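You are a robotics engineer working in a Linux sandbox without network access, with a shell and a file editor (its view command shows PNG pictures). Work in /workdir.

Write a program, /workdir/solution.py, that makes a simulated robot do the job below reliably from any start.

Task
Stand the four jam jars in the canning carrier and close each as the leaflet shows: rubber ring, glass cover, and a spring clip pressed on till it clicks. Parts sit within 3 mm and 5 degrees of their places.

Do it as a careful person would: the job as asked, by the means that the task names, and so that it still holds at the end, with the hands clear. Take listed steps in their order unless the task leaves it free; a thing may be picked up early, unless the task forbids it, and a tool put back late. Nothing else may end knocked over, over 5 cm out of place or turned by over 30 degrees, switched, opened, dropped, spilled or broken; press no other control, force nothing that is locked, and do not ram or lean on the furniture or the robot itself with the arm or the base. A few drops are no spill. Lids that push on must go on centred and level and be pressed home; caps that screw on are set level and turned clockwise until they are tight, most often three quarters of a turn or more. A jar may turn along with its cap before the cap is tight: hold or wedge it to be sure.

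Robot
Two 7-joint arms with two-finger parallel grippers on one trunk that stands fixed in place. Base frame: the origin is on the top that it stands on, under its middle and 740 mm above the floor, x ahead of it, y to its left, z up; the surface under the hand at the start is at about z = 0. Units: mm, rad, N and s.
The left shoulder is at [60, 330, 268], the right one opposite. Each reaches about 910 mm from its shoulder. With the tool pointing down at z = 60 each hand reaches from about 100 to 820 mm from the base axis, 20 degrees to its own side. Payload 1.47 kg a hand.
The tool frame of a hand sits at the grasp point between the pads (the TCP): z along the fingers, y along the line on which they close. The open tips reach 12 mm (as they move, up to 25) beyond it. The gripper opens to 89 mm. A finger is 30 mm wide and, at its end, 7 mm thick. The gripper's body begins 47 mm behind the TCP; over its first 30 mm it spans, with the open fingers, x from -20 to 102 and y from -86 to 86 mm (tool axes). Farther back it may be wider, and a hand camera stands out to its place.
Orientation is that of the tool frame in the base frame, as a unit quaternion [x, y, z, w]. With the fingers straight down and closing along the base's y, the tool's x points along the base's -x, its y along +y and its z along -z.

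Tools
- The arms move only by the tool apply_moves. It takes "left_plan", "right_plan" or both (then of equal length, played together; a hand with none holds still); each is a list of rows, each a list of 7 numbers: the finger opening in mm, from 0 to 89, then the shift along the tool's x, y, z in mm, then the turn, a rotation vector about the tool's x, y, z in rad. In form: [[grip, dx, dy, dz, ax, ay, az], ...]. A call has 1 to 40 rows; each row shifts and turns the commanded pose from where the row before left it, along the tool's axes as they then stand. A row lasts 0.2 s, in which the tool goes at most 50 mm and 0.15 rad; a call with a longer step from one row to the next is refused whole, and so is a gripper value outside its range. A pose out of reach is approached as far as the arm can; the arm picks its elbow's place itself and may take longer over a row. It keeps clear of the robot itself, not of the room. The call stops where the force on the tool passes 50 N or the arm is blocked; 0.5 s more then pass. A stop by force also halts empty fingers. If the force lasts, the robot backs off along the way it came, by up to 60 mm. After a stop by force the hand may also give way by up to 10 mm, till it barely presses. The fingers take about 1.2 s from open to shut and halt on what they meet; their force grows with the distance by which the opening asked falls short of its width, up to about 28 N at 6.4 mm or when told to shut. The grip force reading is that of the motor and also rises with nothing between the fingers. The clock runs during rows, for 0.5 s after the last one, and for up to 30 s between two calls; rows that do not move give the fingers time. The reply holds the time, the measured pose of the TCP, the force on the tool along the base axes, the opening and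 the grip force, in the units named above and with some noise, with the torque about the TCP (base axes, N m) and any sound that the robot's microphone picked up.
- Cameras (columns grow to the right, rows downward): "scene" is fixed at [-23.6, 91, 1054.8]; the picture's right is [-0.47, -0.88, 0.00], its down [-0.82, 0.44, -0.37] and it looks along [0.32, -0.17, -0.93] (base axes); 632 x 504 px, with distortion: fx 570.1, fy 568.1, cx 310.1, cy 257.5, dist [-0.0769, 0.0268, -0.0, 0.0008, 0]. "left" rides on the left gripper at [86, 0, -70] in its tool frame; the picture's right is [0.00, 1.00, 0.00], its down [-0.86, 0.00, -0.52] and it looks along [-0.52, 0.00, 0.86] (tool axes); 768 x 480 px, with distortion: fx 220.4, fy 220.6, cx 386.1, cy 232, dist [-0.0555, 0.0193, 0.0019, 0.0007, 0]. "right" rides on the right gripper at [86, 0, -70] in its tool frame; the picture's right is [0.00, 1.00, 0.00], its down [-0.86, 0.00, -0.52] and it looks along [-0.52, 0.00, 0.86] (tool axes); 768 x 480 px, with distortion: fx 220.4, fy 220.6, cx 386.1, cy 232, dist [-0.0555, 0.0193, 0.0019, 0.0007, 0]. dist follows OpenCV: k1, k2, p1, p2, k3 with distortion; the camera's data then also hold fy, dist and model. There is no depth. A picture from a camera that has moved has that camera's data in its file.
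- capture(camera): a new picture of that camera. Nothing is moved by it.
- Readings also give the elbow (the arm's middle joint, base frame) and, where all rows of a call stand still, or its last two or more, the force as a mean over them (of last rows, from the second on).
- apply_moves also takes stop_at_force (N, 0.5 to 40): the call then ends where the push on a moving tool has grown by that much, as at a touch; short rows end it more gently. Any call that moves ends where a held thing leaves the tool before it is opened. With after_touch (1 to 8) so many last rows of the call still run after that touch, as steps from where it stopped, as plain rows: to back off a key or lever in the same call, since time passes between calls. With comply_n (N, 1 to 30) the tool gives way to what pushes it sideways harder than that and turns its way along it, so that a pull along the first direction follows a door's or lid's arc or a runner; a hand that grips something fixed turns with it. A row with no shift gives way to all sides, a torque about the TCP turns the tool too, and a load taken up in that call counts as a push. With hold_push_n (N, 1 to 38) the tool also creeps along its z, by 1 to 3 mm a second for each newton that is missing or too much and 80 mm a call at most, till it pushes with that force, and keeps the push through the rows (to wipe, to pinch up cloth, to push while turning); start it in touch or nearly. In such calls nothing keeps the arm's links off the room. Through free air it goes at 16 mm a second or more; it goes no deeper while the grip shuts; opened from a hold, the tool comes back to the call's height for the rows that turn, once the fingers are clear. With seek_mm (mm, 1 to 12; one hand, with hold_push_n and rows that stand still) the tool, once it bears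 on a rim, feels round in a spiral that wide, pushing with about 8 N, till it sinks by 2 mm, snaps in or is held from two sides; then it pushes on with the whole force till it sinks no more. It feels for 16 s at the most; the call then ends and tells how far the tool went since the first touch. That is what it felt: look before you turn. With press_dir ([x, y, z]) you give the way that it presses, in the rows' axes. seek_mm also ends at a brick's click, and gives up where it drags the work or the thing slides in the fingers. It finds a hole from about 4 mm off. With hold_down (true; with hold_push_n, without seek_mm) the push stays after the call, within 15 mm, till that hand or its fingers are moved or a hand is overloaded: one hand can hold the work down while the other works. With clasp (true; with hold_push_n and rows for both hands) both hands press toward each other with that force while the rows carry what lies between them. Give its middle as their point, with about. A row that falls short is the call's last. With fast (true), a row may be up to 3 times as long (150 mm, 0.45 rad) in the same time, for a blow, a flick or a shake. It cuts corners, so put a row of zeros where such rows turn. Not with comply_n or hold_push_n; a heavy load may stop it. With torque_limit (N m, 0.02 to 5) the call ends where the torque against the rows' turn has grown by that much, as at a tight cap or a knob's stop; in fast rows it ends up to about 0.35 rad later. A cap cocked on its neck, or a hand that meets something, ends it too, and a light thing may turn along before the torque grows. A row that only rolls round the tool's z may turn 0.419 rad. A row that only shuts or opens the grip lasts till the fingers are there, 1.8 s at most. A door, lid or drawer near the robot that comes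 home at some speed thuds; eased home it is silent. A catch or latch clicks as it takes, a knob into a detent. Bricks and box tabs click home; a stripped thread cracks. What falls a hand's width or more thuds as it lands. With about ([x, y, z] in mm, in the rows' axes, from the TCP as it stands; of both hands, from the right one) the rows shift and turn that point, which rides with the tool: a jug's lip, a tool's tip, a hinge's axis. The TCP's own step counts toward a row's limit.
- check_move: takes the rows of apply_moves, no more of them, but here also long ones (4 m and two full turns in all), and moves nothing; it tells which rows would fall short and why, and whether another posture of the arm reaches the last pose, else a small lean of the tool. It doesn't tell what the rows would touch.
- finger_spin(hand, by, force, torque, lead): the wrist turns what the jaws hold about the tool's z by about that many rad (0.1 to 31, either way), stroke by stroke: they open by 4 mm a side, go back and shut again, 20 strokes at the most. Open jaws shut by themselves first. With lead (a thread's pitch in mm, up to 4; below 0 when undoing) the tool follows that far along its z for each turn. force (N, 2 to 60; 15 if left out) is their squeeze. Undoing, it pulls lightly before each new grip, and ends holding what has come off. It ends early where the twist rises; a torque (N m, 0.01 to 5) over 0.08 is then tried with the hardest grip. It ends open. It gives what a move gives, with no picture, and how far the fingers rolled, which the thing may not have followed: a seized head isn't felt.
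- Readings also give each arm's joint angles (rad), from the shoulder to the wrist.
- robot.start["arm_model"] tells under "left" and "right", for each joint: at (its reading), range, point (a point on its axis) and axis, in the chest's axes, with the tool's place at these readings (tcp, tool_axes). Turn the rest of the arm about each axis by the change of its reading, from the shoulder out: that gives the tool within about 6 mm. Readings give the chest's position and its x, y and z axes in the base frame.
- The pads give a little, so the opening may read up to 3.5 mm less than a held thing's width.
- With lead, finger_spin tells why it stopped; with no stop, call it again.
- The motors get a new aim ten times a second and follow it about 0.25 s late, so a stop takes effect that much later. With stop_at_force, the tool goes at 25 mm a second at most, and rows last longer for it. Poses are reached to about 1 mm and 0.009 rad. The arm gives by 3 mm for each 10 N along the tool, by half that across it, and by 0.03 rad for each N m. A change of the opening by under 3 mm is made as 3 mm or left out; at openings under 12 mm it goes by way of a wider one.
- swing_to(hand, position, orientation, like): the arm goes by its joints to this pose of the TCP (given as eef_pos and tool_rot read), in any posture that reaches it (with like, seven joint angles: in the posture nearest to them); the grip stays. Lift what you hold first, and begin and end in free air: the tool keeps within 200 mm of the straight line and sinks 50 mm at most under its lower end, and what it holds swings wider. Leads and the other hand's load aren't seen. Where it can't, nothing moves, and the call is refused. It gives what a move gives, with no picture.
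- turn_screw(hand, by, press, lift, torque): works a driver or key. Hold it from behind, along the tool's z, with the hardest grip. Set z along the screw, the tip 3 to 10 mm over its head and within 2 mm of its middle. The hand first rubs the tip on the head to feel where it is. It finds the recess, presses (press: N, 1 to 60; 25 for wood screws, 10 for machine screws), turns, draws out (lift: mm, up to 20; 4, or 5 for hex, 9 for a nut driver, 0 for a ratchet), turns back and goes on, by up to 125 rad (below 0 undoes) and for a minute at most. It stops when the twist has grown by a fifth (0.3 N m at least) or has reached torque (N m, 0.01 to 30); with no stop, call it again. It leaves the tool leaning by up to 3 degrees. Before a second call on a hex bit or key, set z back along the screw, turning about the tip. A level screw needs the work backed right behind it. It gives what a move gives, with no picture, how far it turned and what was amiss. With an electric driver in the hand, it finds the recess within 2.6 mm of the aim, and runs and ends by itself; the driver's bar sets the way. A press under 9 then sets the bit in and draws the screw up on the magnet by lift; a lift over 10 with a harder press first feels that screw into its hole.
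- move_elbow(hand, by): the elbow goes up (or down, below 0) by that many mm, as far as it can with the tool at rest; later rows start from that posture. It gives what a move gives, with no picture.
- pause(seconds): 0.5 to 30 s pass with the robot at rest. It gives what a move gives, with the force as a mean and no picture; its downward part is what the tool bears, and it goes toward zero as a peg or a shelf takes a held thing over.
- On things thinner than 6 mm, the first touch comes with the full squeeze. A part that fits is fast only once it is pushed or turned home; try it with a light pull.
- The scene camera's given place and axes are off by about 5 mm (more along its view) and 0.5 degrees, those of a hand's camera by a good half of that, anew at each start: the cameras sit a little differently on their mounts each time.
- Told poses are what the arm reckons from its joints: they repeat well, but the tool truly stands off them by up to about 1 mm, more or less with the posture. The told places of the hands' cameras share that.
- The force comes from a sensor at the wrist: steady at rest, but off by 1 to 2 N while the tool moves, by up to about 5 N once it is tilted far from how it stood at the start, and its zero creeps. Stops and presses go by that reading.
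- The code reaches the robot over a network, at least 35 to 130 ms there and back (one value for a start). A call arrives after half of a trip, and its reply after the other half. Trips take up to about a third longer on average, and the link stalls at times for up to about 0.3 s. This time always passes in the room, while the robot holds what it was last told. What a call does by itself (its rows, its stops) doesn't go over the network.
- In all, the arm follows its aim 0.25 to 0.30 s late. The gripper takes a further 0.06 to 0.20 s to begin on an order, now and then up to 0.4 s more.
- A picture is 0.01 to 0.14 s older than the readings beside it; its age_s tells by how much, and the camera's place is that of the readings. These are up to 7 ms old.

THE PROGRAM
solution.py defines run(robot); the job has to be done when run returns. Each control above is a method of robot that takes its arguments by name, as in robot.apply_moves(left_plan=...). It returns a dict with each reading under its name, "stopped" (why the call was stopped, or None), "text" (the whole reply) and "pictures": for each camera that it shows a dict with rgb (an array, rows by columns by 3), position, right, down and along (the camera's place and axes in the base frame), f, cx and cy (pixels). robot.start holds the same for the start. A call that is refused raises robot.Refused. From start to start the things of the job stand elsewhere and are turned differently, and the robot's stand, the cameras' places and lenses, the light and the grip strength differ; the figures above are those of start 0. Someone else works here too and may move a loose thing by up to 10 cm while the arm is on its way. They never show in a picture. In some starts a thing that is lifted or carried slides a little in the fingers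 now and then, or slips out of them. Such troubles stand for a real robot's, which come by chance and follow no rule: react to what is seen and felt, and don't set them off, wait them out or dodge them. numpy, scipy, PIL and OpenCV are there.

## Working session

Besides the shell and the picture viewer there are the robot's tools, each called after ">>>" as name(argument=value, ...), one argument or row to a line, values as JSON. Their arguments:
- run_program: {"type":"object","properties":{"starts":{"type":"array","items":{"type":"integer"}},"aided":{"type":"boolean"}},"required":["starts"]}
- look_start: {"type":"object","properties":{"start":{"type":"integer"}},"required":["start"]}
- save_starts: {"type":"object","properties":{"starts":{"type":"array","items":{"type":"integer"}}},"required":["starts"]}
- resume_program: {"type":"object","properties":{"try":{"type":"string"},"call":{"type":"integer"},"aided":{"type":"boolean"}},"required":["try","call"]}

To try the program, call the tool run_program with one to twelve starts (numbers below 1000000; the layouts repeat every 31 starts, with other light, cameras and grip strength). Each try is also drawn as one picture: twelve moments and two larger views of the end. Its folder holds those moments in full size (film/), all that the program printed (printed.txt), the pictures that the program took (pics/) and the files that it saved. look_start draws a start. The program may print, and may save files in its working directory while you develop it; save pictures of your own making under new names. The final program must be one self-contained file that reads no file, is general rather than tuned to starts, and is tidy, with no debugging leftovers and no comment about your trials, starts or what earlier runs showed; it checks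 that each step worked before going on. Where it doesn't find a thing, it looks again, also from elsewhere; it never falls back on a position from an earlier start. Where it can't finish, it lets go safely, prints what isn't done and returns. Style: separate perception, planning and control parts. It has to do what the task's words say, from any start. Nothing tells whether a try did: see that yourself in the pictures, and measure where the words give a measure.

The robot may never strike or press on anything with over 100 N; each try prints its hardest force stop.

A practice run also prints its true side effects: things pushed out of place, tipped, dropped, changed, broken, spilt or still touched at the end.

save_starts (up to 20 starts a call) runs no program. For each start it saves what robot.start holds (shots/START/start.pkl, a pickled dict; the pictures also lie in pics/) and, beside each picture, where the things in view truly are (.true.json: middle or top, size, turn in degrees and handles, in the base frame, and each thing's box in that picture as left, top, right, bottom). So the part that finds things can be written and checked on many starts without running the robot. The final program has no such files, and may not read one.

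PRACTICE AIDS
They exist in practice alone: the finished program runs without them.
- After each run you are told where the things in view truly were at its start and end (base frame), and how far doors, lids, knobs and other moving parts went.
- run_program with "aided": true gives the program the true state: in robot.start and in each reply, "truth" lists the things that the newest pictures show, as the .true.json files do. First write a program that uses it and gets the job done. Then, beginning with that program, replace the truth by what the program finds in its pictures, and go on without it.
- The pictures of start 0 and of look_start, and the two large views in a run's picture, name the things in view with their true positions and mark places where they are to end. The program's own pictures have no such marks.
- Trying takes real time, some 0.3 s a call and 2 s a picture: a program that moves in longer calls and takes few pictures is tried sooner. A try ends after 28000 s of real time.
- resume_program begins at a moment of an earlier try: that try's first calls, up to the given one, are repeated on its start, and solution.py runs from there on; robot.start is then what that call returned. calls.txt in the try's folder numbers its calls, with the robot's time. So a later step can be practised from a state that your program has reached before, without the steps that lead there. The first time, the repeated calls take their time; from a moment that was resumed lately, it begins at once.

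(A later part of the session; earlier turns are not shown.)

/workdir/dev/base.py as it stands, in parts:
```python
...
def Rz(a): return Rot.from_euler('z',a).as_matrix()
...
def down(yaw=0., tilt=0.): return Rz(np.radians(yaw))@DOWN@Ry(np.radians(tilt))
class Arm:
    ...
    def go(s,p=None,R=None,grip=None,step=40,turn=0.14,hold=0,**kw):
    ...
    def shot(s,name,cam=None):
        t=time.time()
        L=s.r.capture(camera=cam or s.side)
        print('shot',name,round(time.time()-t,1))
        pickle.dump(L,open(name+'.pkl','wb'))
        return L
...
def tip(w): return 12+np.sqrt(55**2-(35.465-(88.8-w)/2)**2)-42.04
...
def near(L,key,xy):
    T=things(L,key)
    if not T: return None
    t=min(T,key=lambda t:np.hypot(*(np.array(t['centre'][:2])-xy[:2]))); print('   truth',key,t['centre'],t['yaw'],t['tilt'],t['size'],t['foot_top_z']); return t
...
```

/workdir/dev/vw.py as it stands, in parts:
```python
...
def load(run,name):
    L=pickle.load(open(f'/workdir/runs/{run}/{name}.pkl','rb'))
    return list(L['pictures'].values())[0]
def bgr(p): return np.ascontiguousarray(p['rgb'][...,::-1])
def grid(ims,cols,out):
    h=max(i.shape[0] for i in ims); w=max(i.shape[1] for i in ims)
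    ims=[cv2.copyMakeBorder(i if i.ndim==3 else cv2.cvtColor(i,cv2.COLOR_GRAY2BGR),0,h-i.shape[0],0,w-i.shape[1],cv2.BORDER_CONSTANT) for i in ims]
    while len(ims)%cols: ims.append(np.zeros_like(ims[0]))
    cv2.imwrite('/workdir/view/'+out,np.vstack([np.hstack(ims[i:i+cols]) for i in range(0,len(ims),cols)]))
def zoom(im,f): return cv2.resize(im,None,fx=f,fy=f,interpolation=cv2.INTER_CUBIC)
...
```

View /workdir/view/a.png

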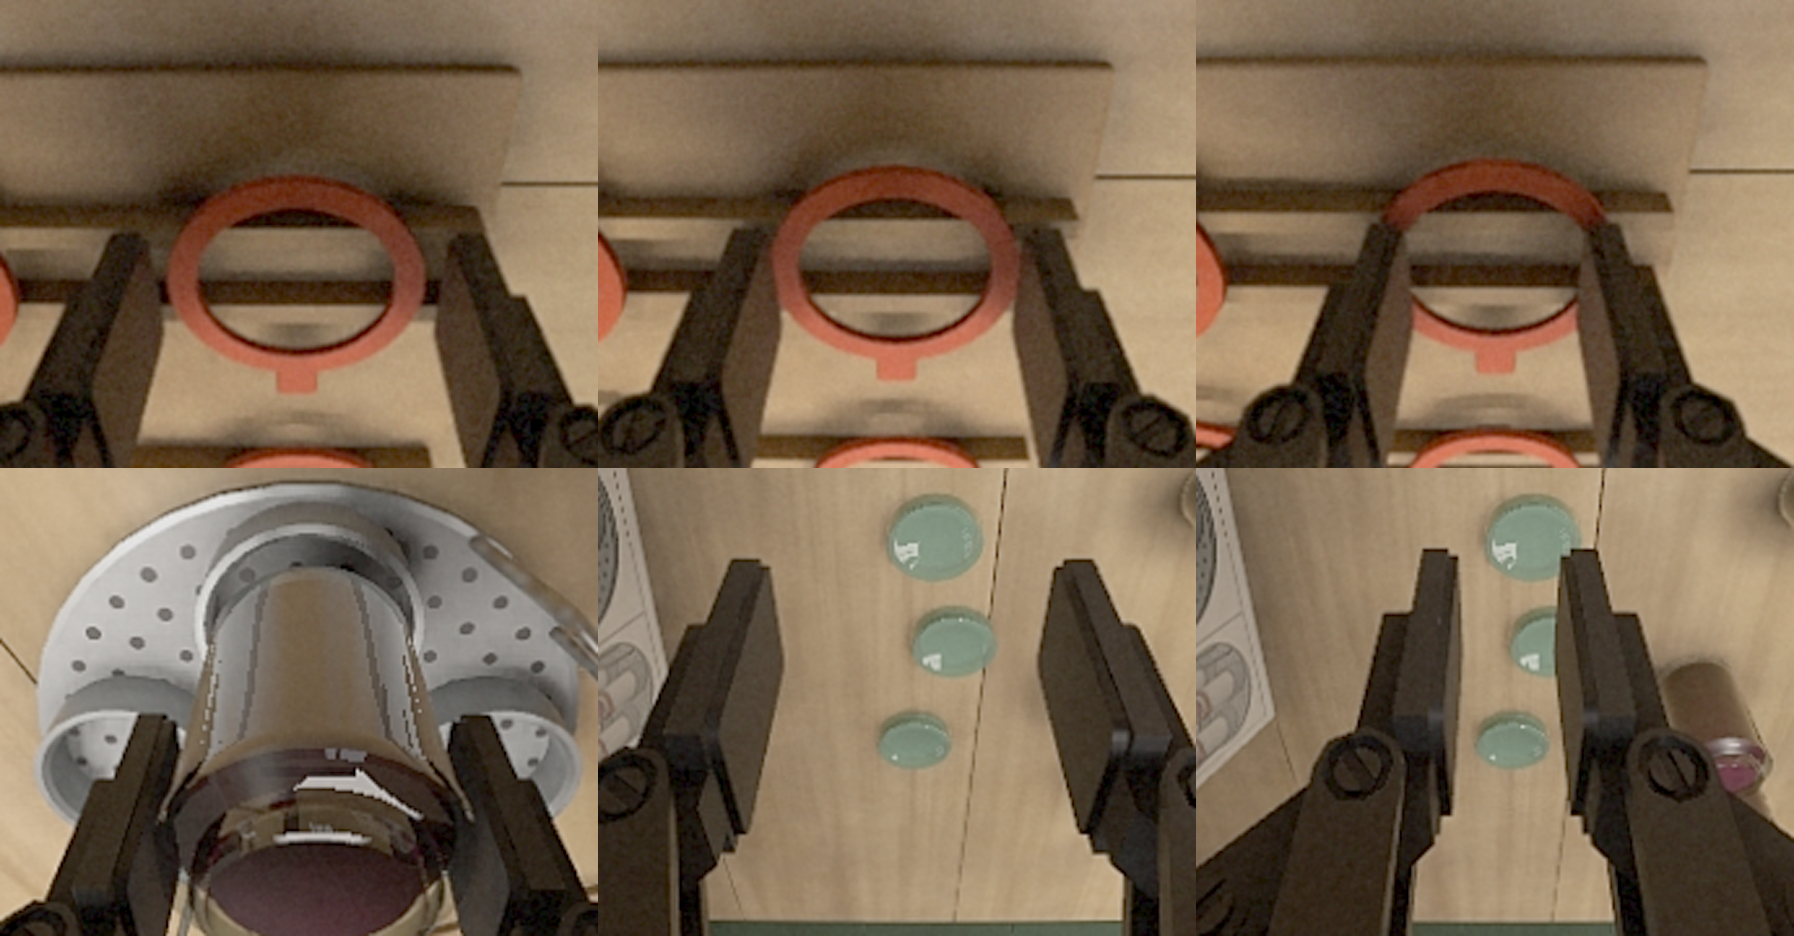

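```bash
cd /workdir/dev; cat >> base.py <<'E'
_log=open('log.txt','w')
def print(*a):
    s=' '.join(str(x) for x in a).replace('the force on the tool changed by as much as was asked; the commanded pose now lies on the row\'s line, as far along as the tool got','TOUCH')
    if 'TEXT ["stopped in row' in s and s.count('",')==0: return
    _log.write(s+'\n'); _log.flush()
E
cat > ex4.py <<'E'
def run(robot):
    Lh=Arm(robot,'left'); Rh=Arm(robot,'right')
    KR=np.array([242.33,-74.73,0]);ky=-159.3
    Rh.swing([370,-345.3,100],down(90)); Rh.setgrip(72); Rh.go([370,-345.3,12+tip(62)]); Rh.shot('ringtouch')
    Rh.setgrip(61); Rh.shot('ring61'); Rh.go(Rh.p+[0,0,20],step=10); near(Rh.shot('ringup61'),'ring',[370,-345])
    Rh.go(Rh.p+[0,0,-20],step=10);
    for g in (58,55,50,40):
        Rh.setgrip(g); near(Rh.shot(f'ring{g}'),'ring',[370,-345])
    Rh.setgrip(72);Rh.go(Rh.p+[0,0,40],step=10); near(Rh.shot('ringafter'),'ring',[370,-345])
    Rh.swing([374,-255,100],down(180)); Rh.setgrip(60); Rh.go([374,-255,15+tip(62)+5]); Rh.touch([0,0,-10],3)
    Rh.setgrip(53); Rh.shot('s53'); Rh.go(Rh.p+[0,0,20],step=10); near(Rh.shot('sup53'),'ring',[370,-255])
    Rh.go(Rh.p+[0,0,-18],step=10);
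    for g in (50,46):
        Rh.setgrip(g); near(Rh.shot(f's{g}'),'ring',[370,-255])
E
cat base.py ex4.py > ../solution.py; sed -n 48,53p ../runs/005_start0/calls.txt
```

```text
48 63.3 s apply_moves
49 63.4 s capture
50 64.7 s apply_moves
51 67.5 s swing_to
52 68.8 s swing_to
53 70.4 s apply_moves
```

>>> resume_program(
  try="005_start0",
  call=51,
  aided=true,
)

```text
start 0: the program ran to its end; ended at 97 s after 33 calls; force stops 1, the hardest at 50 N; side effects: lt seal is still touched; picture: runs/006_start0/film.png
truly, at the start (base frame, mm): canning carrier middle [243.0, -74.0, 33.0], turned -159.0 degrees; fresh jam jar middle [265.0, 118.0, 38.0], turned 5.0 degrees; rubber sealing ring middle [283.0, -255.0, 17.0], turned -89.0 degrees; glass cover middle [437.0, 281.0, 6.0], turned -44.0 degrees; fresh jam jar middle [274.0, 322.0, 38.0], turned -41.0 degrees; rubber sealing ring middle [280.0, -345.0, 17.0], turned -90.0 degrees; glass cover middle [427.0, 92.0, 6.0], turned 97.0 degrees; fresh jam jar middle [309.0, 222.0, 38.0], turned -119.0 degrees; rubber sealing ring middle [370.0, -255.0, 17.0], turned -90.0 degrees; glass cover middle [413.0, 176.0, 6.0], turned -179.0 degrees; fresh jam jar middle [511.0, -142.0, 38.0], turned 75.0 degrees; rubber sealing ring middle [370.0, -345.0, 17.0], turned -90.0 degrees; glass cover middle [445.0, -19.0, 6.0], turned -130.0 degrees; spring clip middle [232.0, -527.0, 7.0], turned 44.0 degrees; spring clip middle [168.0, -359.0, 7.0], turned -150.0 degrees; spring clip middle [508.0, -380.0, 7.0], turned 129.0 degrees
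truly, at the end (base frame, mm): canning carrier middle [243.0, -74.0, 33.0], turned -159.0 degrees; fresh jam jar middle [265.0, 118.0, 38.0], turned 5.0 degrees; rubber sealing ring middle [283.0, -255.0, 17.0], turned -89.0 degrees; glass cover middle [437.0, 281.0, 6.0], turned -44.0 degrees; fresh jam jar middle [298.0, -98.0, 43.0], turned -40.0 degrees; rubber sealing ring middle [280.0, -345.0, 17.0], turned -90.0 degrees; glass cover middle [427.0, 92.0, 6.0], turned 97.0 degrees; fresh jam jar middle [268.0, -20.0, 43.0], turned -119.0 degrees; rubber sealing ring middle [369.0, -255.0, 17.0], turned -90.0 degrees; glass cover middle [413.0, 176.0, 6.0], turned -179.0 degrees; fresh jam jar middle [511.0, -142.0, 38.0], turned 75.0 degrees; rubber sealing ring middle [370.0, -345.0, 17.0], turned -90.0 degrees; glass cover middle [445.0, -19.0, 6.0], turned -130.0 degrees; spring clip middle [232.0, -527.0, 7.0], turned 44.0 degrees; spring clip middle [168.0, -359.0, 7.0], turned -150.0 degrees; spring clip middle [508.0, -380.0, 7.0], turned 129.0 degrees
```

```bash
cd /workdir; d=$(ls -d runs/* | tail -1); echo $d; cut -c1-150 $d/log.txt | grep -v swing
```

```text
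runs/006_start0
   grip 72 -> 72.0 0.1 [ 369.6 -345.4   99.8] [0.1, -0.4, 0.1] None 71.7
right go [ 370.  -345.3   32.3] -> [ 370.  -345.3   32.3] dR 0.0032 F [0.1, -0.4, 0.1] w 72.0 0.0 stop None t 72.7 wall 1.2 []
   grip 61 -> 61.2 0.6 [ 369.7 -345.1   32.1] [0.1, -0.4, -0.1] None 74.1
right go [ 370.  -345.3   52.3] -> [ 369.6 -345.4   52.9] dR 0.0032 F [0.0, -0.6, 0.0] w 60.8 0.0 stop None t 75.1 wall 2.9 []
   truth ring [370.0, -345.0, 17.0] -90.0 0 [55.0, 63.0, 3.0] [15.0, 18.0]
right go [ 370.  -345.3   32.3] -> [ 371.  -345.6   37.3] dR 0.0032 F [-2.6, 0.3, 12.0] w 62.8 4.9 stop None t 76.1 wall 2.2 []
   grip 58 -> 59.2 6.7 [ 371.  -345.5   37.9] [-4.3, 0.8, 16.2] None 77.3
   truth ring [370.0, -345.0, 17.0] -90.0 1 [55.0, 63.0, 3.0] [15.0, 19.0]
   grip 55 -> 57.2 11.8 [ 371.1 -345.4   38.8] [-5.1, 1.0, 17.7] None 78.5
   truth ring [370.0, -345.0, 17.0] -90.0 0 [55.0, 63.0, 3.0] [15.0, 18.0]
   grip 50 -> 49.6 7.7 [ 372.1 -345.4   40.4] [-4.8, -0.1, 20.1] None 79.9
   truth ring [370.0, -345.0, 17.0] -90.0 0 [55.0, 63.0, 3.0] [15.0, 18.0]
   grip 40 -> 40.0 0.5 [ 371.3 -345.4   41.8] [-2.0, -0.3, 5.6] stopped in row 1 (right hand): the force on the tool passed its limit at 50 N (the rea
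   truth ring [370.0, -345.0, 17.0] -90.0 0 [55.0, 63.0, 3.0] [15.0, 18.0]
   grip 72 -> 71.6 0.0 [ 371.3 -345.4   41.9] [0.2, -0.5, 0.0] None 83.2
right go [ 370.  -345.3   72.3] -> [ 371.5 -344.8   81. ] dR 0.0032 F [0.1, -0.5, -0.2] w 71.6 0.0 stop None t 84.5 wall 1.9 []
   truth ring [370.0, -345.0, 17.0] -90.0 0 [55.0, 63.0, 3.0] [15.0, 18.0]
   grip 60 -> 59.6 0.0 [ 374.  -254.7  100.2] [0.1, -0.5, -0.1] None 88.1
right go [ 374.  -255.    40.3] -> [ 374.5 -255.1   40.3] dR 0.0045 F [0.4, -0.2, 0.2] w 59.6 0.0 stop None t 89.1 wall 1.6 []
right go [ 374.  -255.    30.3] -> [ 374.5 -255.2   35.9] dR 0.0028 F [-0.2, -0.6, 1.2] w 59.6 0.1 stop stopped in row 5 (right hand): TOUCH t 90.7 wa
   TEXT ['stops so far: 1, the hardest at 50 N', "stopped in row 5 (right hand): TOUCH"]
   grip 53 -> 50.4 2.1 [ 375.  -255.    37.5] [-0.9, -0.8, 4.3] None 92.1
right go [ 374.5 -255.2   55.9] -> [ 374.1 -254.9   55.9] dR 0.0 F [0.0, -0.2, -0.1] w 53.2 0.0 stop None t 93.6 wall 3.3 []
   truth ring [369.0, -255.0, 17.0] -90.0 0 [55.0, 63.0, 3.0] [15.0, 18.0]
right go [ 374.5 -255.2   37.9] -> [ 373.9 -254.8   39.4] dR 0.0 F [-2.4, -0.6, 6.9] w 53.6 1.4 stop None t 94.7 wall 1.9 []
   grip 50 -> 49.2 2.4 [ 374.5 -254.4   40.4] [-2.7, 1.0, 8.0] None 95.8
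   truth ring [369.0, -255.0, 17.0] -90.0 0 [55.0, 63.0, 3.0] [15.0, 18.0]
   grip 46 -> 44.4 0.0 [ 374.6 -255.    41.3] [0.0, -0.4, 1.2] stopped in row 1 (right hand): the held thing left the tool; the commanded pose is now 
   truth ring [369.0, -255.0, 17.0] -90.0 0 [55.0, 63.0, 3.0] [15.0, 18.0]
```

```bash
cd /workdir/dev; grep -h "50 N" ../runs/006_start0/log.txt | head -1; python3 -c "
from vw import *
r='006_start0'
ims=[zoom(bgr(load(r,n))[180:320,290:490],3) for n in ['ringtouch','ring61','ringup61','ring55','s53','s50']]
grid([(255*(i/255.)**0.6).astype(np.uint8) for i in ims],3,'a.png')
"
```

```text
   grip 40 -> 40.0 0.5 [ 371.3 -345.4   41.8] [-2.0, -0.3, 5.6] stopped in row 1 (right hand): the force on the tool passed its limit at 50 N (the readings are from after the stop); the commanded pose is now the measured one 81.1
```

View /workdir/view/a.png

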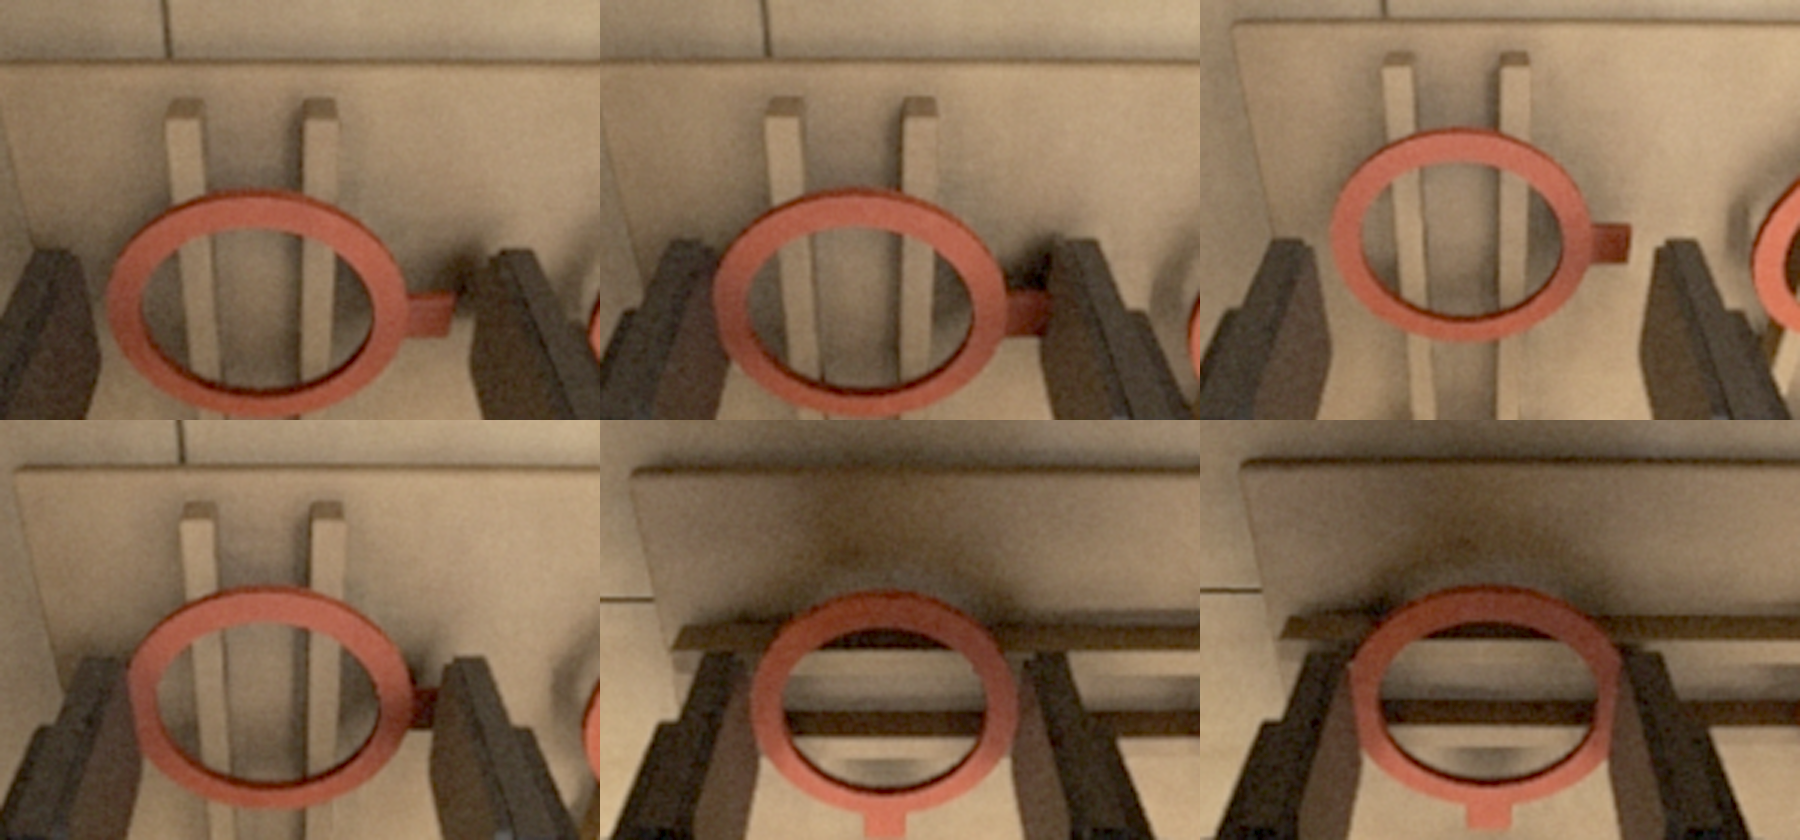

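```bash
cd /workdir/dev; cat > ex5.py <<'E'
def run(robot):
    Lh=Arm(robot,'left'); Rh=Arm(robot,'right')
    Rh.swing([370,-345.3,100],down(90)); Rh.setgrip(72); Rh.go([370,-345.3,10+tip(62)]); Rh.shot('ringtouch')
    for g in (61,58,55,51,45,35):
        Rh.setgrip(g); Rh.shot(f'ring{g}')
        Rh.go(Rh.p+[0,0,4],step=2); near(Rh.shot(f'ringup{g}'),'ring',[370,-345]); Rh.go(Rh.p+[0,0,-4],step=2)
    Rh.setgrip(72);Rh.go(Rh.p+[0,0,40],step=10); near(Rh.shot('ringafter'),'ring',[370,-345])
E
cat base.py ex5.py > ../solution.py
```

```text
(no output)
```

>>> resume_program(
  try="005_start0",
  call=51,
  aided=true,
)

```text
start 0: the program ran to its end; ended at 97 s after 37 calls; force stops 0; side effects: none; picture: runs/007_start0/film.png
truly, at the start (base frame, mm): canning carrier middle [243.0, -74.0, 33.0], turned -159.0 degrees; fresh jam jar middle [265.0, 118.0, 38.0], turned 5.0 degrees; rubber sealing ring middle [283.0, -255.0, 17.0], turned -89.0 degrees; glass cover middle [437.0, 281.0, 6.0], turned -44.0 degrees; fresh jam jar middle [274.0, 322.0, 38.0], turned -41.0 degrees; rubber sealing ring middle [280.0, -345.0, 17.0], turned -90.0 degrees; glass cover middle [427.0, 92.0, 6.0], turned 97.0 degrees; fresh jam jar middle [309.0, 222.0, 38.0], turned -119.0 degrees; rubber sealing ring middle [370.0, -255.0, 17.0], turned -90.0 degrees; glass cover middle [413.0, 176.0, 6.0], turned -179.0 degrees; fresh jam jar middle [511.0, -142.0, 38.0], turned 75.0 degrees; rubber sealing ring middle [370.0, -345.0, 17.0], turned -90.0 degrees; glass cover middle [445.0, -19.0, 6.0], turned -130.0 degrees; spring clip middle [232.0, -527.0, 7.0], turned 44.0 degrees; spring clip middle [168.0, -359.0, 7.0], turned -150.0 degrees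; spring clip middle [508.0, -380.0, 7.0], turned 129.0 degrees
truly, at the end (base frame, mm): canning carrier middle [243.0, -74.0, 33.0], turned -159.0 degrees; fresh jam jar middle [265.0, 118.0, 38.0], turned 5.0 degrees; rubber sealing ring middle [283.0, -255.0, 17.0], turned -89.0 degrees; glass cover middle [437.0, 281.0, 6.0], turned -44.0 degrees; fresh jam jar middle [298.0, -98.0, 43.0], turned -40.0 degrees; rubber sealing ring middle [280.0, -345.0, 17.0], turned -90.0 degrees; glass cover middle [427.0, 92.0, 6.0], turned 97.0 degrees; fresh jam jar middle [268.0, -20.0, 43.0], turned -119.0 degrees; rubber sealing ring middle [370.0, -255.0, 17.0], turned -90.0 degrees; glass cover middle [413.0, 176.0, 6.0], turned -179.0 degrees; fresh jam jar middle [511.0, -142.0, 38.0], turned 75.0 degrees; rubber sealing ring middle [370.0, -345.0, 17.0], turned -90.0 degrees; glass cover middle [445.0, -19.0, 6.0], turned -130.0 degrees; spring clip middle [232.0, -527.0, 7.0], turned 44.0 degrees; spring clip middle [168.0, -359.0, 7.0], turned -150.0 degrees; spring clip middle [508.0, -380.0, 7.0], turned 129.0 degrees
```

```bash
cd /workdir; d=$(ls -d runs/* | tail -1); echo $d; cut -c1-120 $d/log.txt | grep -v swing; cd dev; python3 -c "
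from vw import *
r='$d'[5:]
ims=[zoom(bgr(load(r,n))[190:330,290:490],2.5) for n in ['ring58','ringup55','ringup51','ringup45','ringup35','ringafter']]
grid([(255*(i/255.)**0.6).astype(np.uint8) for i in ims],3,'a.png')
"
```

```text
runs/007_start0
   grip 72 -> 72.0 0.1 [ 370.  -345.5   99.8] [0.0, -0.3, 0.2] None 71.7
right go [ 370.  -345.3   30.3] -> [ 370.  -344.9   30.3] dR 0.0047 F [-0.2, -0.4, 0.1] w 72.0 0.0 stop None t 72.7 wall
   grip 61 -> 61.2 0.5 [ 369.7 -344.9   30.2] [0.0, -0.5, -0.1] None 74.1
right go [ 370.  -345.3   34.3] -> [ 370.4 -345.2   34.5] dR 0.0047 F [-0.3, -0.4, 0.1] w 61.2 0.4 stop None t 75.1 wall
   truth ring [371.0, -345.0, 17.0] -90.0 0 [55.0, 63.0, 3.0] [15.0, 18.0]
right go [ 370.  -345.3   30.3] -> [ 370.4 -345.4   31.3] dR 0.0047 F [0.3, -0.3, -0.1] w 61.6 1.1 stop None t 76.2 wall
   grip 58 -> 56.8 0.4 [ 370.2 -345.2   29.9] [0.2, -0.2, 0.3] None 77.3
right go [ 370.  -345.3   34.3] -> [ 370.1 -345.2   34.7] dR 0.0047 F [0.1, -0.4, -0.1] w 56.8 1.3 stop None t 78.3 wall
   truth ring [370.0, -345.0, 17.0] -90.0 0 [55.0, 63.0, 3.0] [15.0, 18.0]
right go [ 370.  -345.3   30.3] -> [ 370.2 -345.2   30.8] dR 0.0047 F [0.0, -0.5, 0.7] w 56.8 0.6 stop None t 79.4 wall 
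   grip 55 -> 56.0 0.0 [ 370.  -345.2   30.5] [0.1, -0.7, -0.2] None 81.1
right go [ 370.  -345.3   34.3] -> [ 369.9 -345.1   34.2] dR 0.0047 F [0.1, -0.4, 0.0] w 55.6 0.4 stop None t 82.1 wall 
   truth ring [370.0, -345.0, 17.0] -90.0 0 [55.0, 63.0, 3.0] [15.0, 18.0]
right go [ 370.  -345.3   30.3] -> [ 370.3 -345.2   30.1] dR 0.0047 F [0.1, -0.3, 0.0] w 53.6 0.6 stop None t 83.6 wall 
   grip 51 -> 50.8 0.5 [ 370.1 -345.2   30. ] [-0.2, -0.3, -0.2] None 84.6
right go [ 370.  -345.3   34.3] -> [ 370.3 -345.2   34.8] dR 0.0047 F [0.2, -0.4, 0.1] w 50.8 0.6 stop None t 85.6 wall 
   truth ring [371.0, -345.0, 17.0] -90.0 0 [55.0, 63.0, 3.0] [15.0, 18.0]
right go [ 370.  -345.3   30.3] -> [ 370.1 -344.9   31.3] dR 0.0047 F [0.1, -0.5, 1.9] w 50.8 0.8 stop None t 86.7 wall 
   grip 45 -> 44.8 0.9 [ 369.6 -345.4   30.5] [0.0, -0.6, 0.0] None 88.3
right go [ 370.  -345.3   34.3] -> [ 369.5 -345.4   34.1] dR 0.0047 F [0.0, -0.7, -0.1] w 44.8 1.4 stop None t 89.4 wall
   truth ring [370.0, -346.0, 18.0] -90.0 0 [55.0, 63.0, 3.0] [16.0, 19.0]
right go [ 370.  -345.3   30.3] -> [ 370.1 -345.5   31.1] dR 0.0047 F [-0.6, -0.7, 1.4] w 45.6 1.4 stop None t 90.4 wall
   grip 35 -> 36.0 2.8 [ 370.8 -345.4   30.8] [2.3, -0.3, -0.1] None 91.8
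right go [ 370.  -345.3   34.3] -> [ 370.6 -345.4   33.3] dR 0.004 F [2.4, -0.2, -2.4] w 36.4 3.4 stop None t 92.8 wall 
   truth ring [371.0, -346.0, 17.0] -90.0 0 [55.0, 63.0, 3.0] [15.0, 18.0]
right go [ 370.  -345.3   30.3] -> [ 370.7 -345.    32.1] dR 0.0047 F [1.2, -1.0, 3.5] w 36.4 3.5 stop None t 93.8 wall 
   grip 72 -> 72.0 0.1 [ 370.7 -344.9   31.7] [0.1, -0.5, 0.0] None 95.8
right go [ 370.  -345.3   70.3] -> [ 369.9 -345.8   71.1] dR 0.004 F [0.2, -0.5, -0.1] w 72.0 0.0 stop None t 97.2 wall 
   truth ring [370.0, -345.0, 17.0] -90.0 0 [55.0, 63.0, 3.0] [15.0, 18.0]
```

View /workdir/view/a.png

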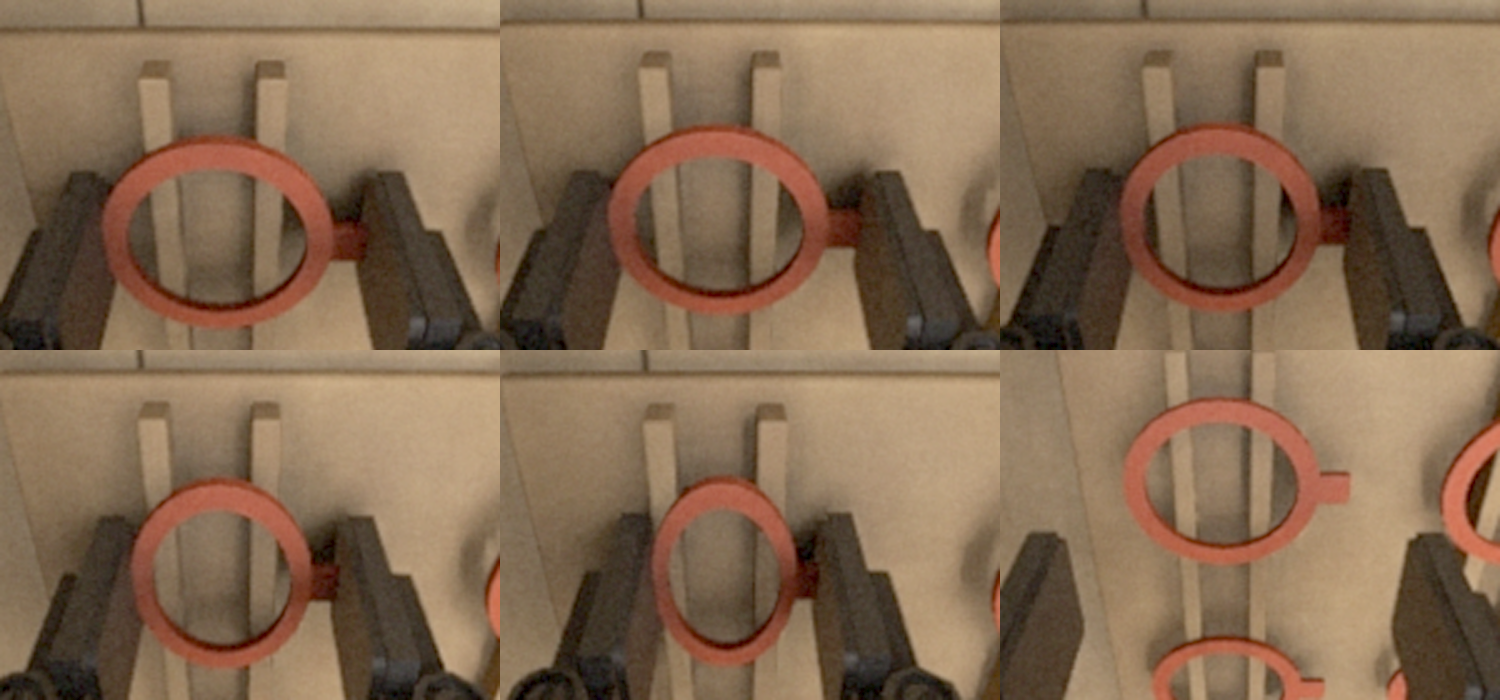

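```bash
cd /workdir/dev; cat > ex6.py <<'E'
def run(robot):
    Lh=Arm(robot,'left'); Rh=Arm(robot,'right')
    KR=np.array([242.33,-74.73,0]);ky=-159.3;Rk=Rz(np.radians(ky))
    # tab pinch, camera over the ring
    c=np.array([284,-345.3,0]); off=43.5
    Rh.swing(c+[-off,0,100],down(180)); Rh.setgrip(20); Rh.go(c+[-off,0,12+25]); Rh.shot('t0')
    Rh.setgrip(0); Rh.shot('t1'); Rh.go(Rh.p+[0,0,20],step=10); near(Rh.shot('t2'),'ring',c)
    Rh.go(Rh.p+[0,0,90]); 
    yaw=180+20.7-90   # ring lies at -y of the tool
    J=KR+Rk@[-42,42,0]; print(J)
    P=J-off*down(yaw)[:,0]
    Rh.swing(P+[0,0,147],down(yaw)); near(Rh.shot('t3'),'ring',J)
    Rh.go(P+[0,0,37+67]); near(Rh.shot('t4'),'ring',J)
    Rh.touch([0,0,-14],2); near(Rh.shot('t5'),'ring',J)
    Rh.setgrip(18); Rh.go(P+[0,0,147]); near(Rh.shot('t6'),'ring',J)
    # wall pinch
    c=np.array([374,-345.3,0])
    Rh.swing(c+[21,0,147],down(90)); Rh.setgrip(22); Rh.go(c+[21,0,12.5+25]); Rh.shot('w0')
    Rh.setgrip(0); Rh.shot('w1'); Rh.go(Rh.p+[0,0,20],step=10); near(Rh.shot('w2'),'ring',c)
    Rh.go(Rh.p+[0,0,-19],step=10);Rh.setgrip(22);Rh.go(Rh.p+[0,0,100]);near(Rh.shot('w3'),'ring',c)
E
cat base.py ex6.py > ../solution.py
```

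```text
(no output)
```

>>> resume_program(
  try="005_start0",
  call=51,
  aided=true,
)

```text
start 0: the program ran to its end; ended at 94 s after 30 calls; force stops 0; side effects: lt seal is still touched; picture: runs/008_start0/film.png
truly, at the start (base frame, mm): canning carrier middle [243.0, -74.0, 33.0], turned -159.0 degrees; fresh jam jar middle [265.0, 118.0, 38.0], turned 5.0 degrees; rubber sealing ring middle [283.0, -255.0, 17.0], turned -89.0 degrees; glass cover middle [437.0, 281.0, 6.0], turned -44.0 degrees; fresh jam jar middle [274.0, 322.0, 38.0], turned -41.0 degrees; rubber sealing ring middle [280.0, -345.0, 17.0], turned -90.0 degrees; glass cover middle [427.0, 92.0, 6.0], turned 97.0 degrees; fresh jam jar middle [309.0, 222.0, 38.0], turned -119.0 degrees; rubber sealing ring middle [370.0, -255.0, 17.0], turned -90.0 degrees; glass cover middle [413.0, 176.0, 6.0], turned -179.0 degrees; fresh jam jar middle [511.0, -142.0, 38.0], turned 75.0 degrees; rubber sealing ring middle [370.0, -345.0, 17.0], turned -90.0 degrees; glass cover middle [445.0, -19.0, 6.0], turned -130.0 degrees; spring clip middle [232.0, -527.0, 7.0], turned 44.0 degrees; spring clip middle [168.0, -359.0, 7.0], turned -150.0 degrees; spring clip middle [508.0, -380.0, 7.0], turned 129.0 degrees
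truly, at the end (base frame, mm): canning carrier middle [243.0, -74.0, 33.0], turned -159.0 degrees; fresh jam jar middle [265.0, 118.0, 38.0], turned 5.0 degrees; rubber sealing ring middle [283.0, -255.0, 17.0], turned -89.0 degrees; glass cover middle [437.0, 281.0, 6.0], turned -44.0 degrees; fresh jam jar middle [297.0, -99.0, 43.0], turned -41.0 degrees; rubber sealing ring middle [296.0, -96.0, 75.0], turned -159.0 degrees; glass cover middle [427.0, 92.0, 6.0], turned 97.0 degrees; fresh jam jar middle [268.0, -20.0, 43.0], turned -119.0 degrees; rubber sealing ring middle [370.0, -255.0, 17.0], turned -90.0 degrees; glass cover middle [413.0, 176.0, 6.0], turned -179.0 degrees; fresh jam jar middle [511.0, -142.0, 38.0], turned 75.0 degrees; rubber sealing ring middle [363.0, -345.0, 117.0], turned -90.0 degrees; glass cover middle [445.0, -19.0, 6.0], turned -130.0 degrees; spring clip middle [232.0, -527.0, 7.0], turned 44.0 degrees; spring clip middle [168.0, -359.0, 7.0], turned -150.0 degrees; spring clip middle [508.0, -380.0, 7.0], turned 129.0 degrees
```

```bash
cd /workdir; d=$(ls -d runs/* | tail -1); echo $d; cut -c1-140 $d/log.txt | grep -v swing; cd dev; python3 -c "
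from vw import *
r='$d'[5:]
ims=[zoom(bgr(load(r,n))[110:330,270:510],2) for n in ['t1','t2','t4','t5','t6','w0','w1','w2']]
grid([(255*(i/255.)**0.6).astype(np.uint8) for i in ims],4,'a.png')
"
```

```text
runs/008_start0
   grip 20 -> 20.0 0.1 [ 240.2 -344.7   99.8] [0.4, -0.4, -0.3] None 71.6
right go [ 240.5 -345.3   37. ] -> [ 240.2 -344.9   36.8] dR 0.0063 F [-0.3, -0.2, 0.0] w 20.0 0.1 stop None t 72.6 wall 2.1 []
   grip 0 -> 10.0 27.9 [ 240.1 -344.9   37.6] [0.2, -0.8, 0.3] None 74.2
right go [ 240.5 -345.3   57. ] -> [ 240.3 -344.8   57.3] dR 0.002 F [0.0, -0.5, -0.1] w 10.0 27.9 stop None t 75.2 wall 3.5 []
   truth ring [281.0, -345.0, 36.0] -91.0 0 [55.0, 63.0, 3.0] [35.0, 38.0]
right go [ 240.5 -345.3  147. ] -> [ 240.4 -345.1  147.1] dR 0.004 F [-0.1, -0.3, -0.6] w 10.0 27.8 stop None t 76.5 wall 4.0 []
[296.46459273 -99.17270586   0.        ]
   truth ring [295.0, -96.0, 126.0] -160.0 0 [55.0, 63.0, 3.0] [125.0, 128.0]
right go [281.1 -58.5 104. ] -> [281.3 -59.  104.5] dR 0.002 F [-0.1, -0.4, 0.1] w 10.0 27.6 stop None t 79.9 wall 3.2 []
   truth ring [295.0, -96.0, 84.0] -160.0 0 [55.0, 63.0, 3.0] [82.0, 85.0]
right go [281.1 -58.5  90. ] -> [281.5 -58.2 100.6] dR 0.002 F [0.0, -0.6, 0.2] w 10.0 28.2 stop stopped in row 5 (right hand): TOUCH t 81.5
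   truth ring [296.0, -96.0, 80.0] -160.0 0 [55.0, 63.0, 3.0] [78.0, 82.0]
   grip 18 -> 18.0 0.1 [281.2 -58.7 100.8] [0.1, -0.4, 0.1] None 82.9
right go [281.1 -58.5 147. ] -> [280.5 -58.7 147.4] dR 0.002 F [0.1, -0.6, 0.2] w 18.0 0.0 stop None t 83.8 wall 1.3 []
   truth ring [296.0, -96.0, 75.0] -159.0 0 [55.0, 63.0, 3.0] [73.0, 76.0]
   grip 22 -> 22.0 0.0 [ 395.6 -345.3  146.7] [0.0, -0.4, 0.2] None 86.7
right go [ 395.  -345.3   37.5] -> [ 394.4 -344.8   38.6] dR 0.0045 F [-2.3, 0.8, 3.9] w 22.4 1.3 stop None t 87.8 wall 1.2 []
   grip 0 -> 10.4 27.8 [ 388.6 -345.    38.4] [-14.4, -0.2, 10.9] None 89.4
right go [ 395.  -345.3   57.5] -> [ 394.5 -345.5   57.9] dR 0.002 F [0.3, -0.7, 0.0] w 10.4 28.0 stop None t 90.5 wall 2.6 []
   truth ring [369.0, -346.0, 36.0] -90.0 1 [55.0, 63.0, 3.0] [34.0, 38.0]
right go [ 395.  -345.3   38.5] -> [ 395.1 -345.6   39.6] dR 0.0028 F [0.2, -1.0, 2.7] w 10.4 27.9 stop None t 91.5 wall 2.2 []
   grip 22 -> 21.6 0.1 [ 395.1 -345.5   39.3] [1.1, -1.7, 2.9] None 92.9
right go [ 395.  -345.3  138.5] -> [ 394.6 -345.4  138.5] dR 0.0 F [-0.2, -0.1, 0.0] w 21.6 0.1 stop None t 94.0 wall 2.7 []
   truth ring [363.0, -345.0, 117.0] -90.0 1 [55.0, 63.0, 3.0] [115.0, 119.0]
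```

View /workdir/view/a.png

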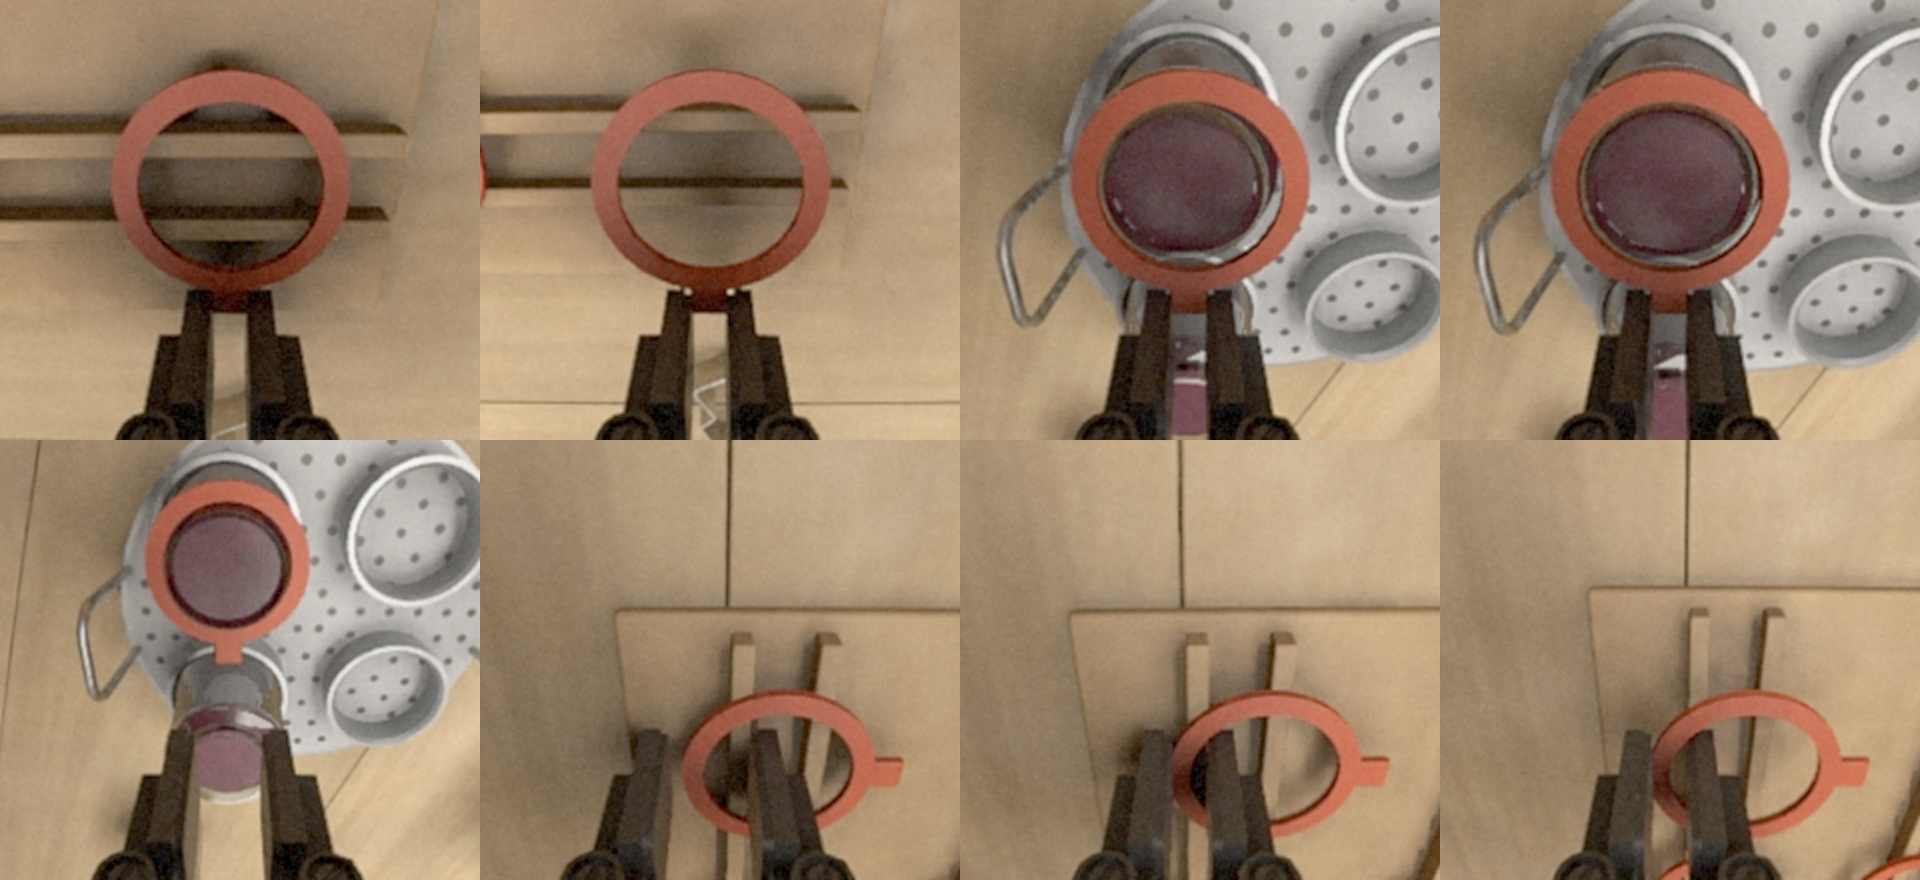

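```bash
cd /workdir/dev; sed -n '64,70p' ../runs/008_start0/calls.txt; tail -3 ../runs/008_start0/calls.txt; cat > ex7.py <<'E'
def clip_pose(c,U,th,A=(21,1.5),stand=False):
    "c: point on the table under the leg tips' middle (lying) or under the clip's middle (standing)"
    Z=np.array([0,0,1.]); U=np.array([*U,0.]); U/=np.linalg.norm(U); s,k=np.sin(np.radians(th)),np.cos(np.radians(th))
    u,w,o=(Z,-U,np.array(c,float)+7*U) if stand else (U,Z,np.array(c,float))
    x=-u*k+w*s; z=-(u*s+w*k); R=np.c_[x,np.cross(z,x),z]
    return o+A[0]*u+A[1]*w+15*x-tip(59)*z,R
def run(robot):
    Lh=Arm(robot,'left'); Rh=Arm(robot,'right')
    Rh.swing([380,-450,200],down(180))
    J=np.array([297.4,-98.6,0])
    Lh.swing([413,176,140],down(200.7)); c=np.array(near(Lh.shot('v'),'cover',[413,176])['centre']); Lh.setgrip(70)
    Lh.go([c[0],c[1],140]);Lh.go([c[0],c[1],3+tip(55)]); Lh.setgrip(45); Lh.go([c[0],c[1],140]); near(Lh.shot('v0'),'cover',c)
    Lh.swing(J+[0,0,140],down(200.7)); Lh.go(J+[0,0,3+tip(55)+84]); near(Lh.shot('v1'),'cover',J)
    Lh.touch([0,0,-14],4); near(Lh.shot('v2'),'cover',J); Lh.setgrip(64); Lh.go(J+[0,0,150]); near(Lh.shot('v3'),'cover',J); near(Lh.shot('v3'),'ring',J)
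    Lh.swing([330,350,250],down(180))
    U=np.array([0.695,-0.719]); c=np.array([231.7,-527.2,0])-np.r_[U,0]*19
    p,R=clip_pose(c,U,55); Rh.setgrip(74)
    Rh.swing(p+[0,0,120],R); Rh.go(p+[0,0,30]); Rh.shot('c0'); Rh.go(p+[0,0,1]); Rh.setgrip(50); near(Rh.shot('c1'),'clip',c)
    Rh.go(p+[0,0,120]); near(Rh.shot('c2'),'clip',c)
    S=np.array([520,-520,0.]);U2=np.array([0.92,-0.38]); U2/=np.linalg.norm(U2)
    p,R=clip_pose(S,U2,55,stand=True); Rh.swing(p+[0,0,120],R); Rh.go(p+[0,0,8]); near(Rh.shot('c3'),'clip',S)
    Rh.touch([0,0,-14],2);  near(Rh.shot('c4'),'clip',S); Rh.setgrip(74); Rh.go(Rh.p-R[:,2]*40+[0,0,20]); 
    yaw=180+np.degrees(np.arctan2(U2[1],U2[0]))
    Rh.go(Rh.p+[0,0,40]); Rh.swing(S+[0,0,100],down(yaw)); t=near(Rh.shot('c5'),'clip',S)
    Rh.setgrip(30); Rh.go([t['centre'][0],t['centre'][1],25+27+6]); Rh.shot('c6');Rh.touch([0,0,-10],2); Rh.setgrip(0); Rh.shot('c7')
    Rh.go(Rh.p+[0,0,110]);near(Rh.shot('c8'),'clip',S)
    J=np.array([296.7,-99.4,0])
    Rh.swing(J+[0,0,165],down(290.7)); Rh.go(J+[0,0,25+27+92]); near(Rh.shot('c9'),'clip',J)
E
cat base.py ex7.py > ../solution.py
```

```text
64 79.9 s capture
65 81.5 s apply_moves
66 81.5 s capture
67 82.9 s apply_moves
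68 83.8 s apply_moves
69 83.9 s capture
70 85.7 s swing_to
79 92.9 s apply_moves
80 94.0 s apply_moves
81 94.1 s capture
```

>>> resume_program(
  try="008_start0",
  call=69,
  aided=true,
)

```text
start 0: the program ran to its end; ended at 142 s after 49 calls; force stops 0; side effects: lt clip is still touched; picture: runs/009_start0/film.png
truly, at the start (base frame, mm): canning carrier middle [243.0, -74.0, 33.0], turned -159.0 degrees; fresh jam jar middle [265.0, 118.0, 38.0], turned 5.0 degrees; rubber sealing ring middle [283.0, -255.0, 17.0], turned -89.0 degrees; glass cover middle [437.0, 281.0, 6.0], turned -44.0 degrees; fresh jam jar middle [274.0, 322.0, 38.0], turned -41.0 degrees; rubber sealing ring middle [280.0, -345.0, 17.0], turned -90.0 degrees; glass cover middle [427.0, 92.0, 6.0], turned 97.0 degrees; fresh jam jar middle [309.0, 222.0, 38.0], turned -119.0 degrees; rubber sealing ring middle [370.0, -255.0, 17.0], turned -90.0 degrees; glass cover middle [413.0, 176.0, 6.0], turned -179.0 degrees; fresh jam jar middle [511.0, -142.0, 38.0], turned 75.0 degrees; rubber sealing ring middle [370.0, -345.0, 17.0], turned -90.0 degrees; glass cover middle [445.0, -19.0, 6.0], turned -130.0 degrees; spring clip middle [232.0, -527.0, 7.0], turned 44.0 degrees; spring clip middle [168.0, -359.0, 7.0], turned -150.0 degrees; spring clip middle [508.0, -380.0, 7.0], turned 129.0 degrees
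truly, at the end (base frame, mm): canning carrier middle [243.0, -74.0, 33.0], turned -159.0 degrees; fresh jam jar middle [265.0, 118.0, 38.0], turned 5.0 degrees; rubber sealing ring middle [283.0, -255.0, 17.0], turned -89.0 degrees; glass cover middle [437.0, 281.0, 6.0], turned -44.0 degrees; fresh jam jar middle [298.0, -98.0, 43.0], turned -40.0 degrees; rubber sealing ring middle [296.0, -95.0, 75.0], turned -158.0 degrees; glass cover middle [427.0, 92.0, 6.0], turned 97.0 degrees; fresh jam jar middle [268.0, -20.0, 43.0], turned -119.0 degrees; rubber sealing ring middle [370.0, -255.0, 17.0], turned -90.0 degrees; glass cover middle [297.0, -98.0, 82.0], turned -178.0 degrees; fresh jam jar middle [511.0, -142.0, 38.0], turned 75.0 degrees; rubber sealing ring middle [370.0, -345.0, 17.0], turned -90.0 degrees; glass cover middle [445.0, -19.0, 6.0], turned -130.0 degrees; spring clip middle [297.0, -99.0, 110.0], turned -160.0 degrees; spring clip middle [168.0, -359.0, 7.0], turned -150.0 degrees; spring clip middle [508.0, -380.0, 7.0], turned 129.0 degrees
```

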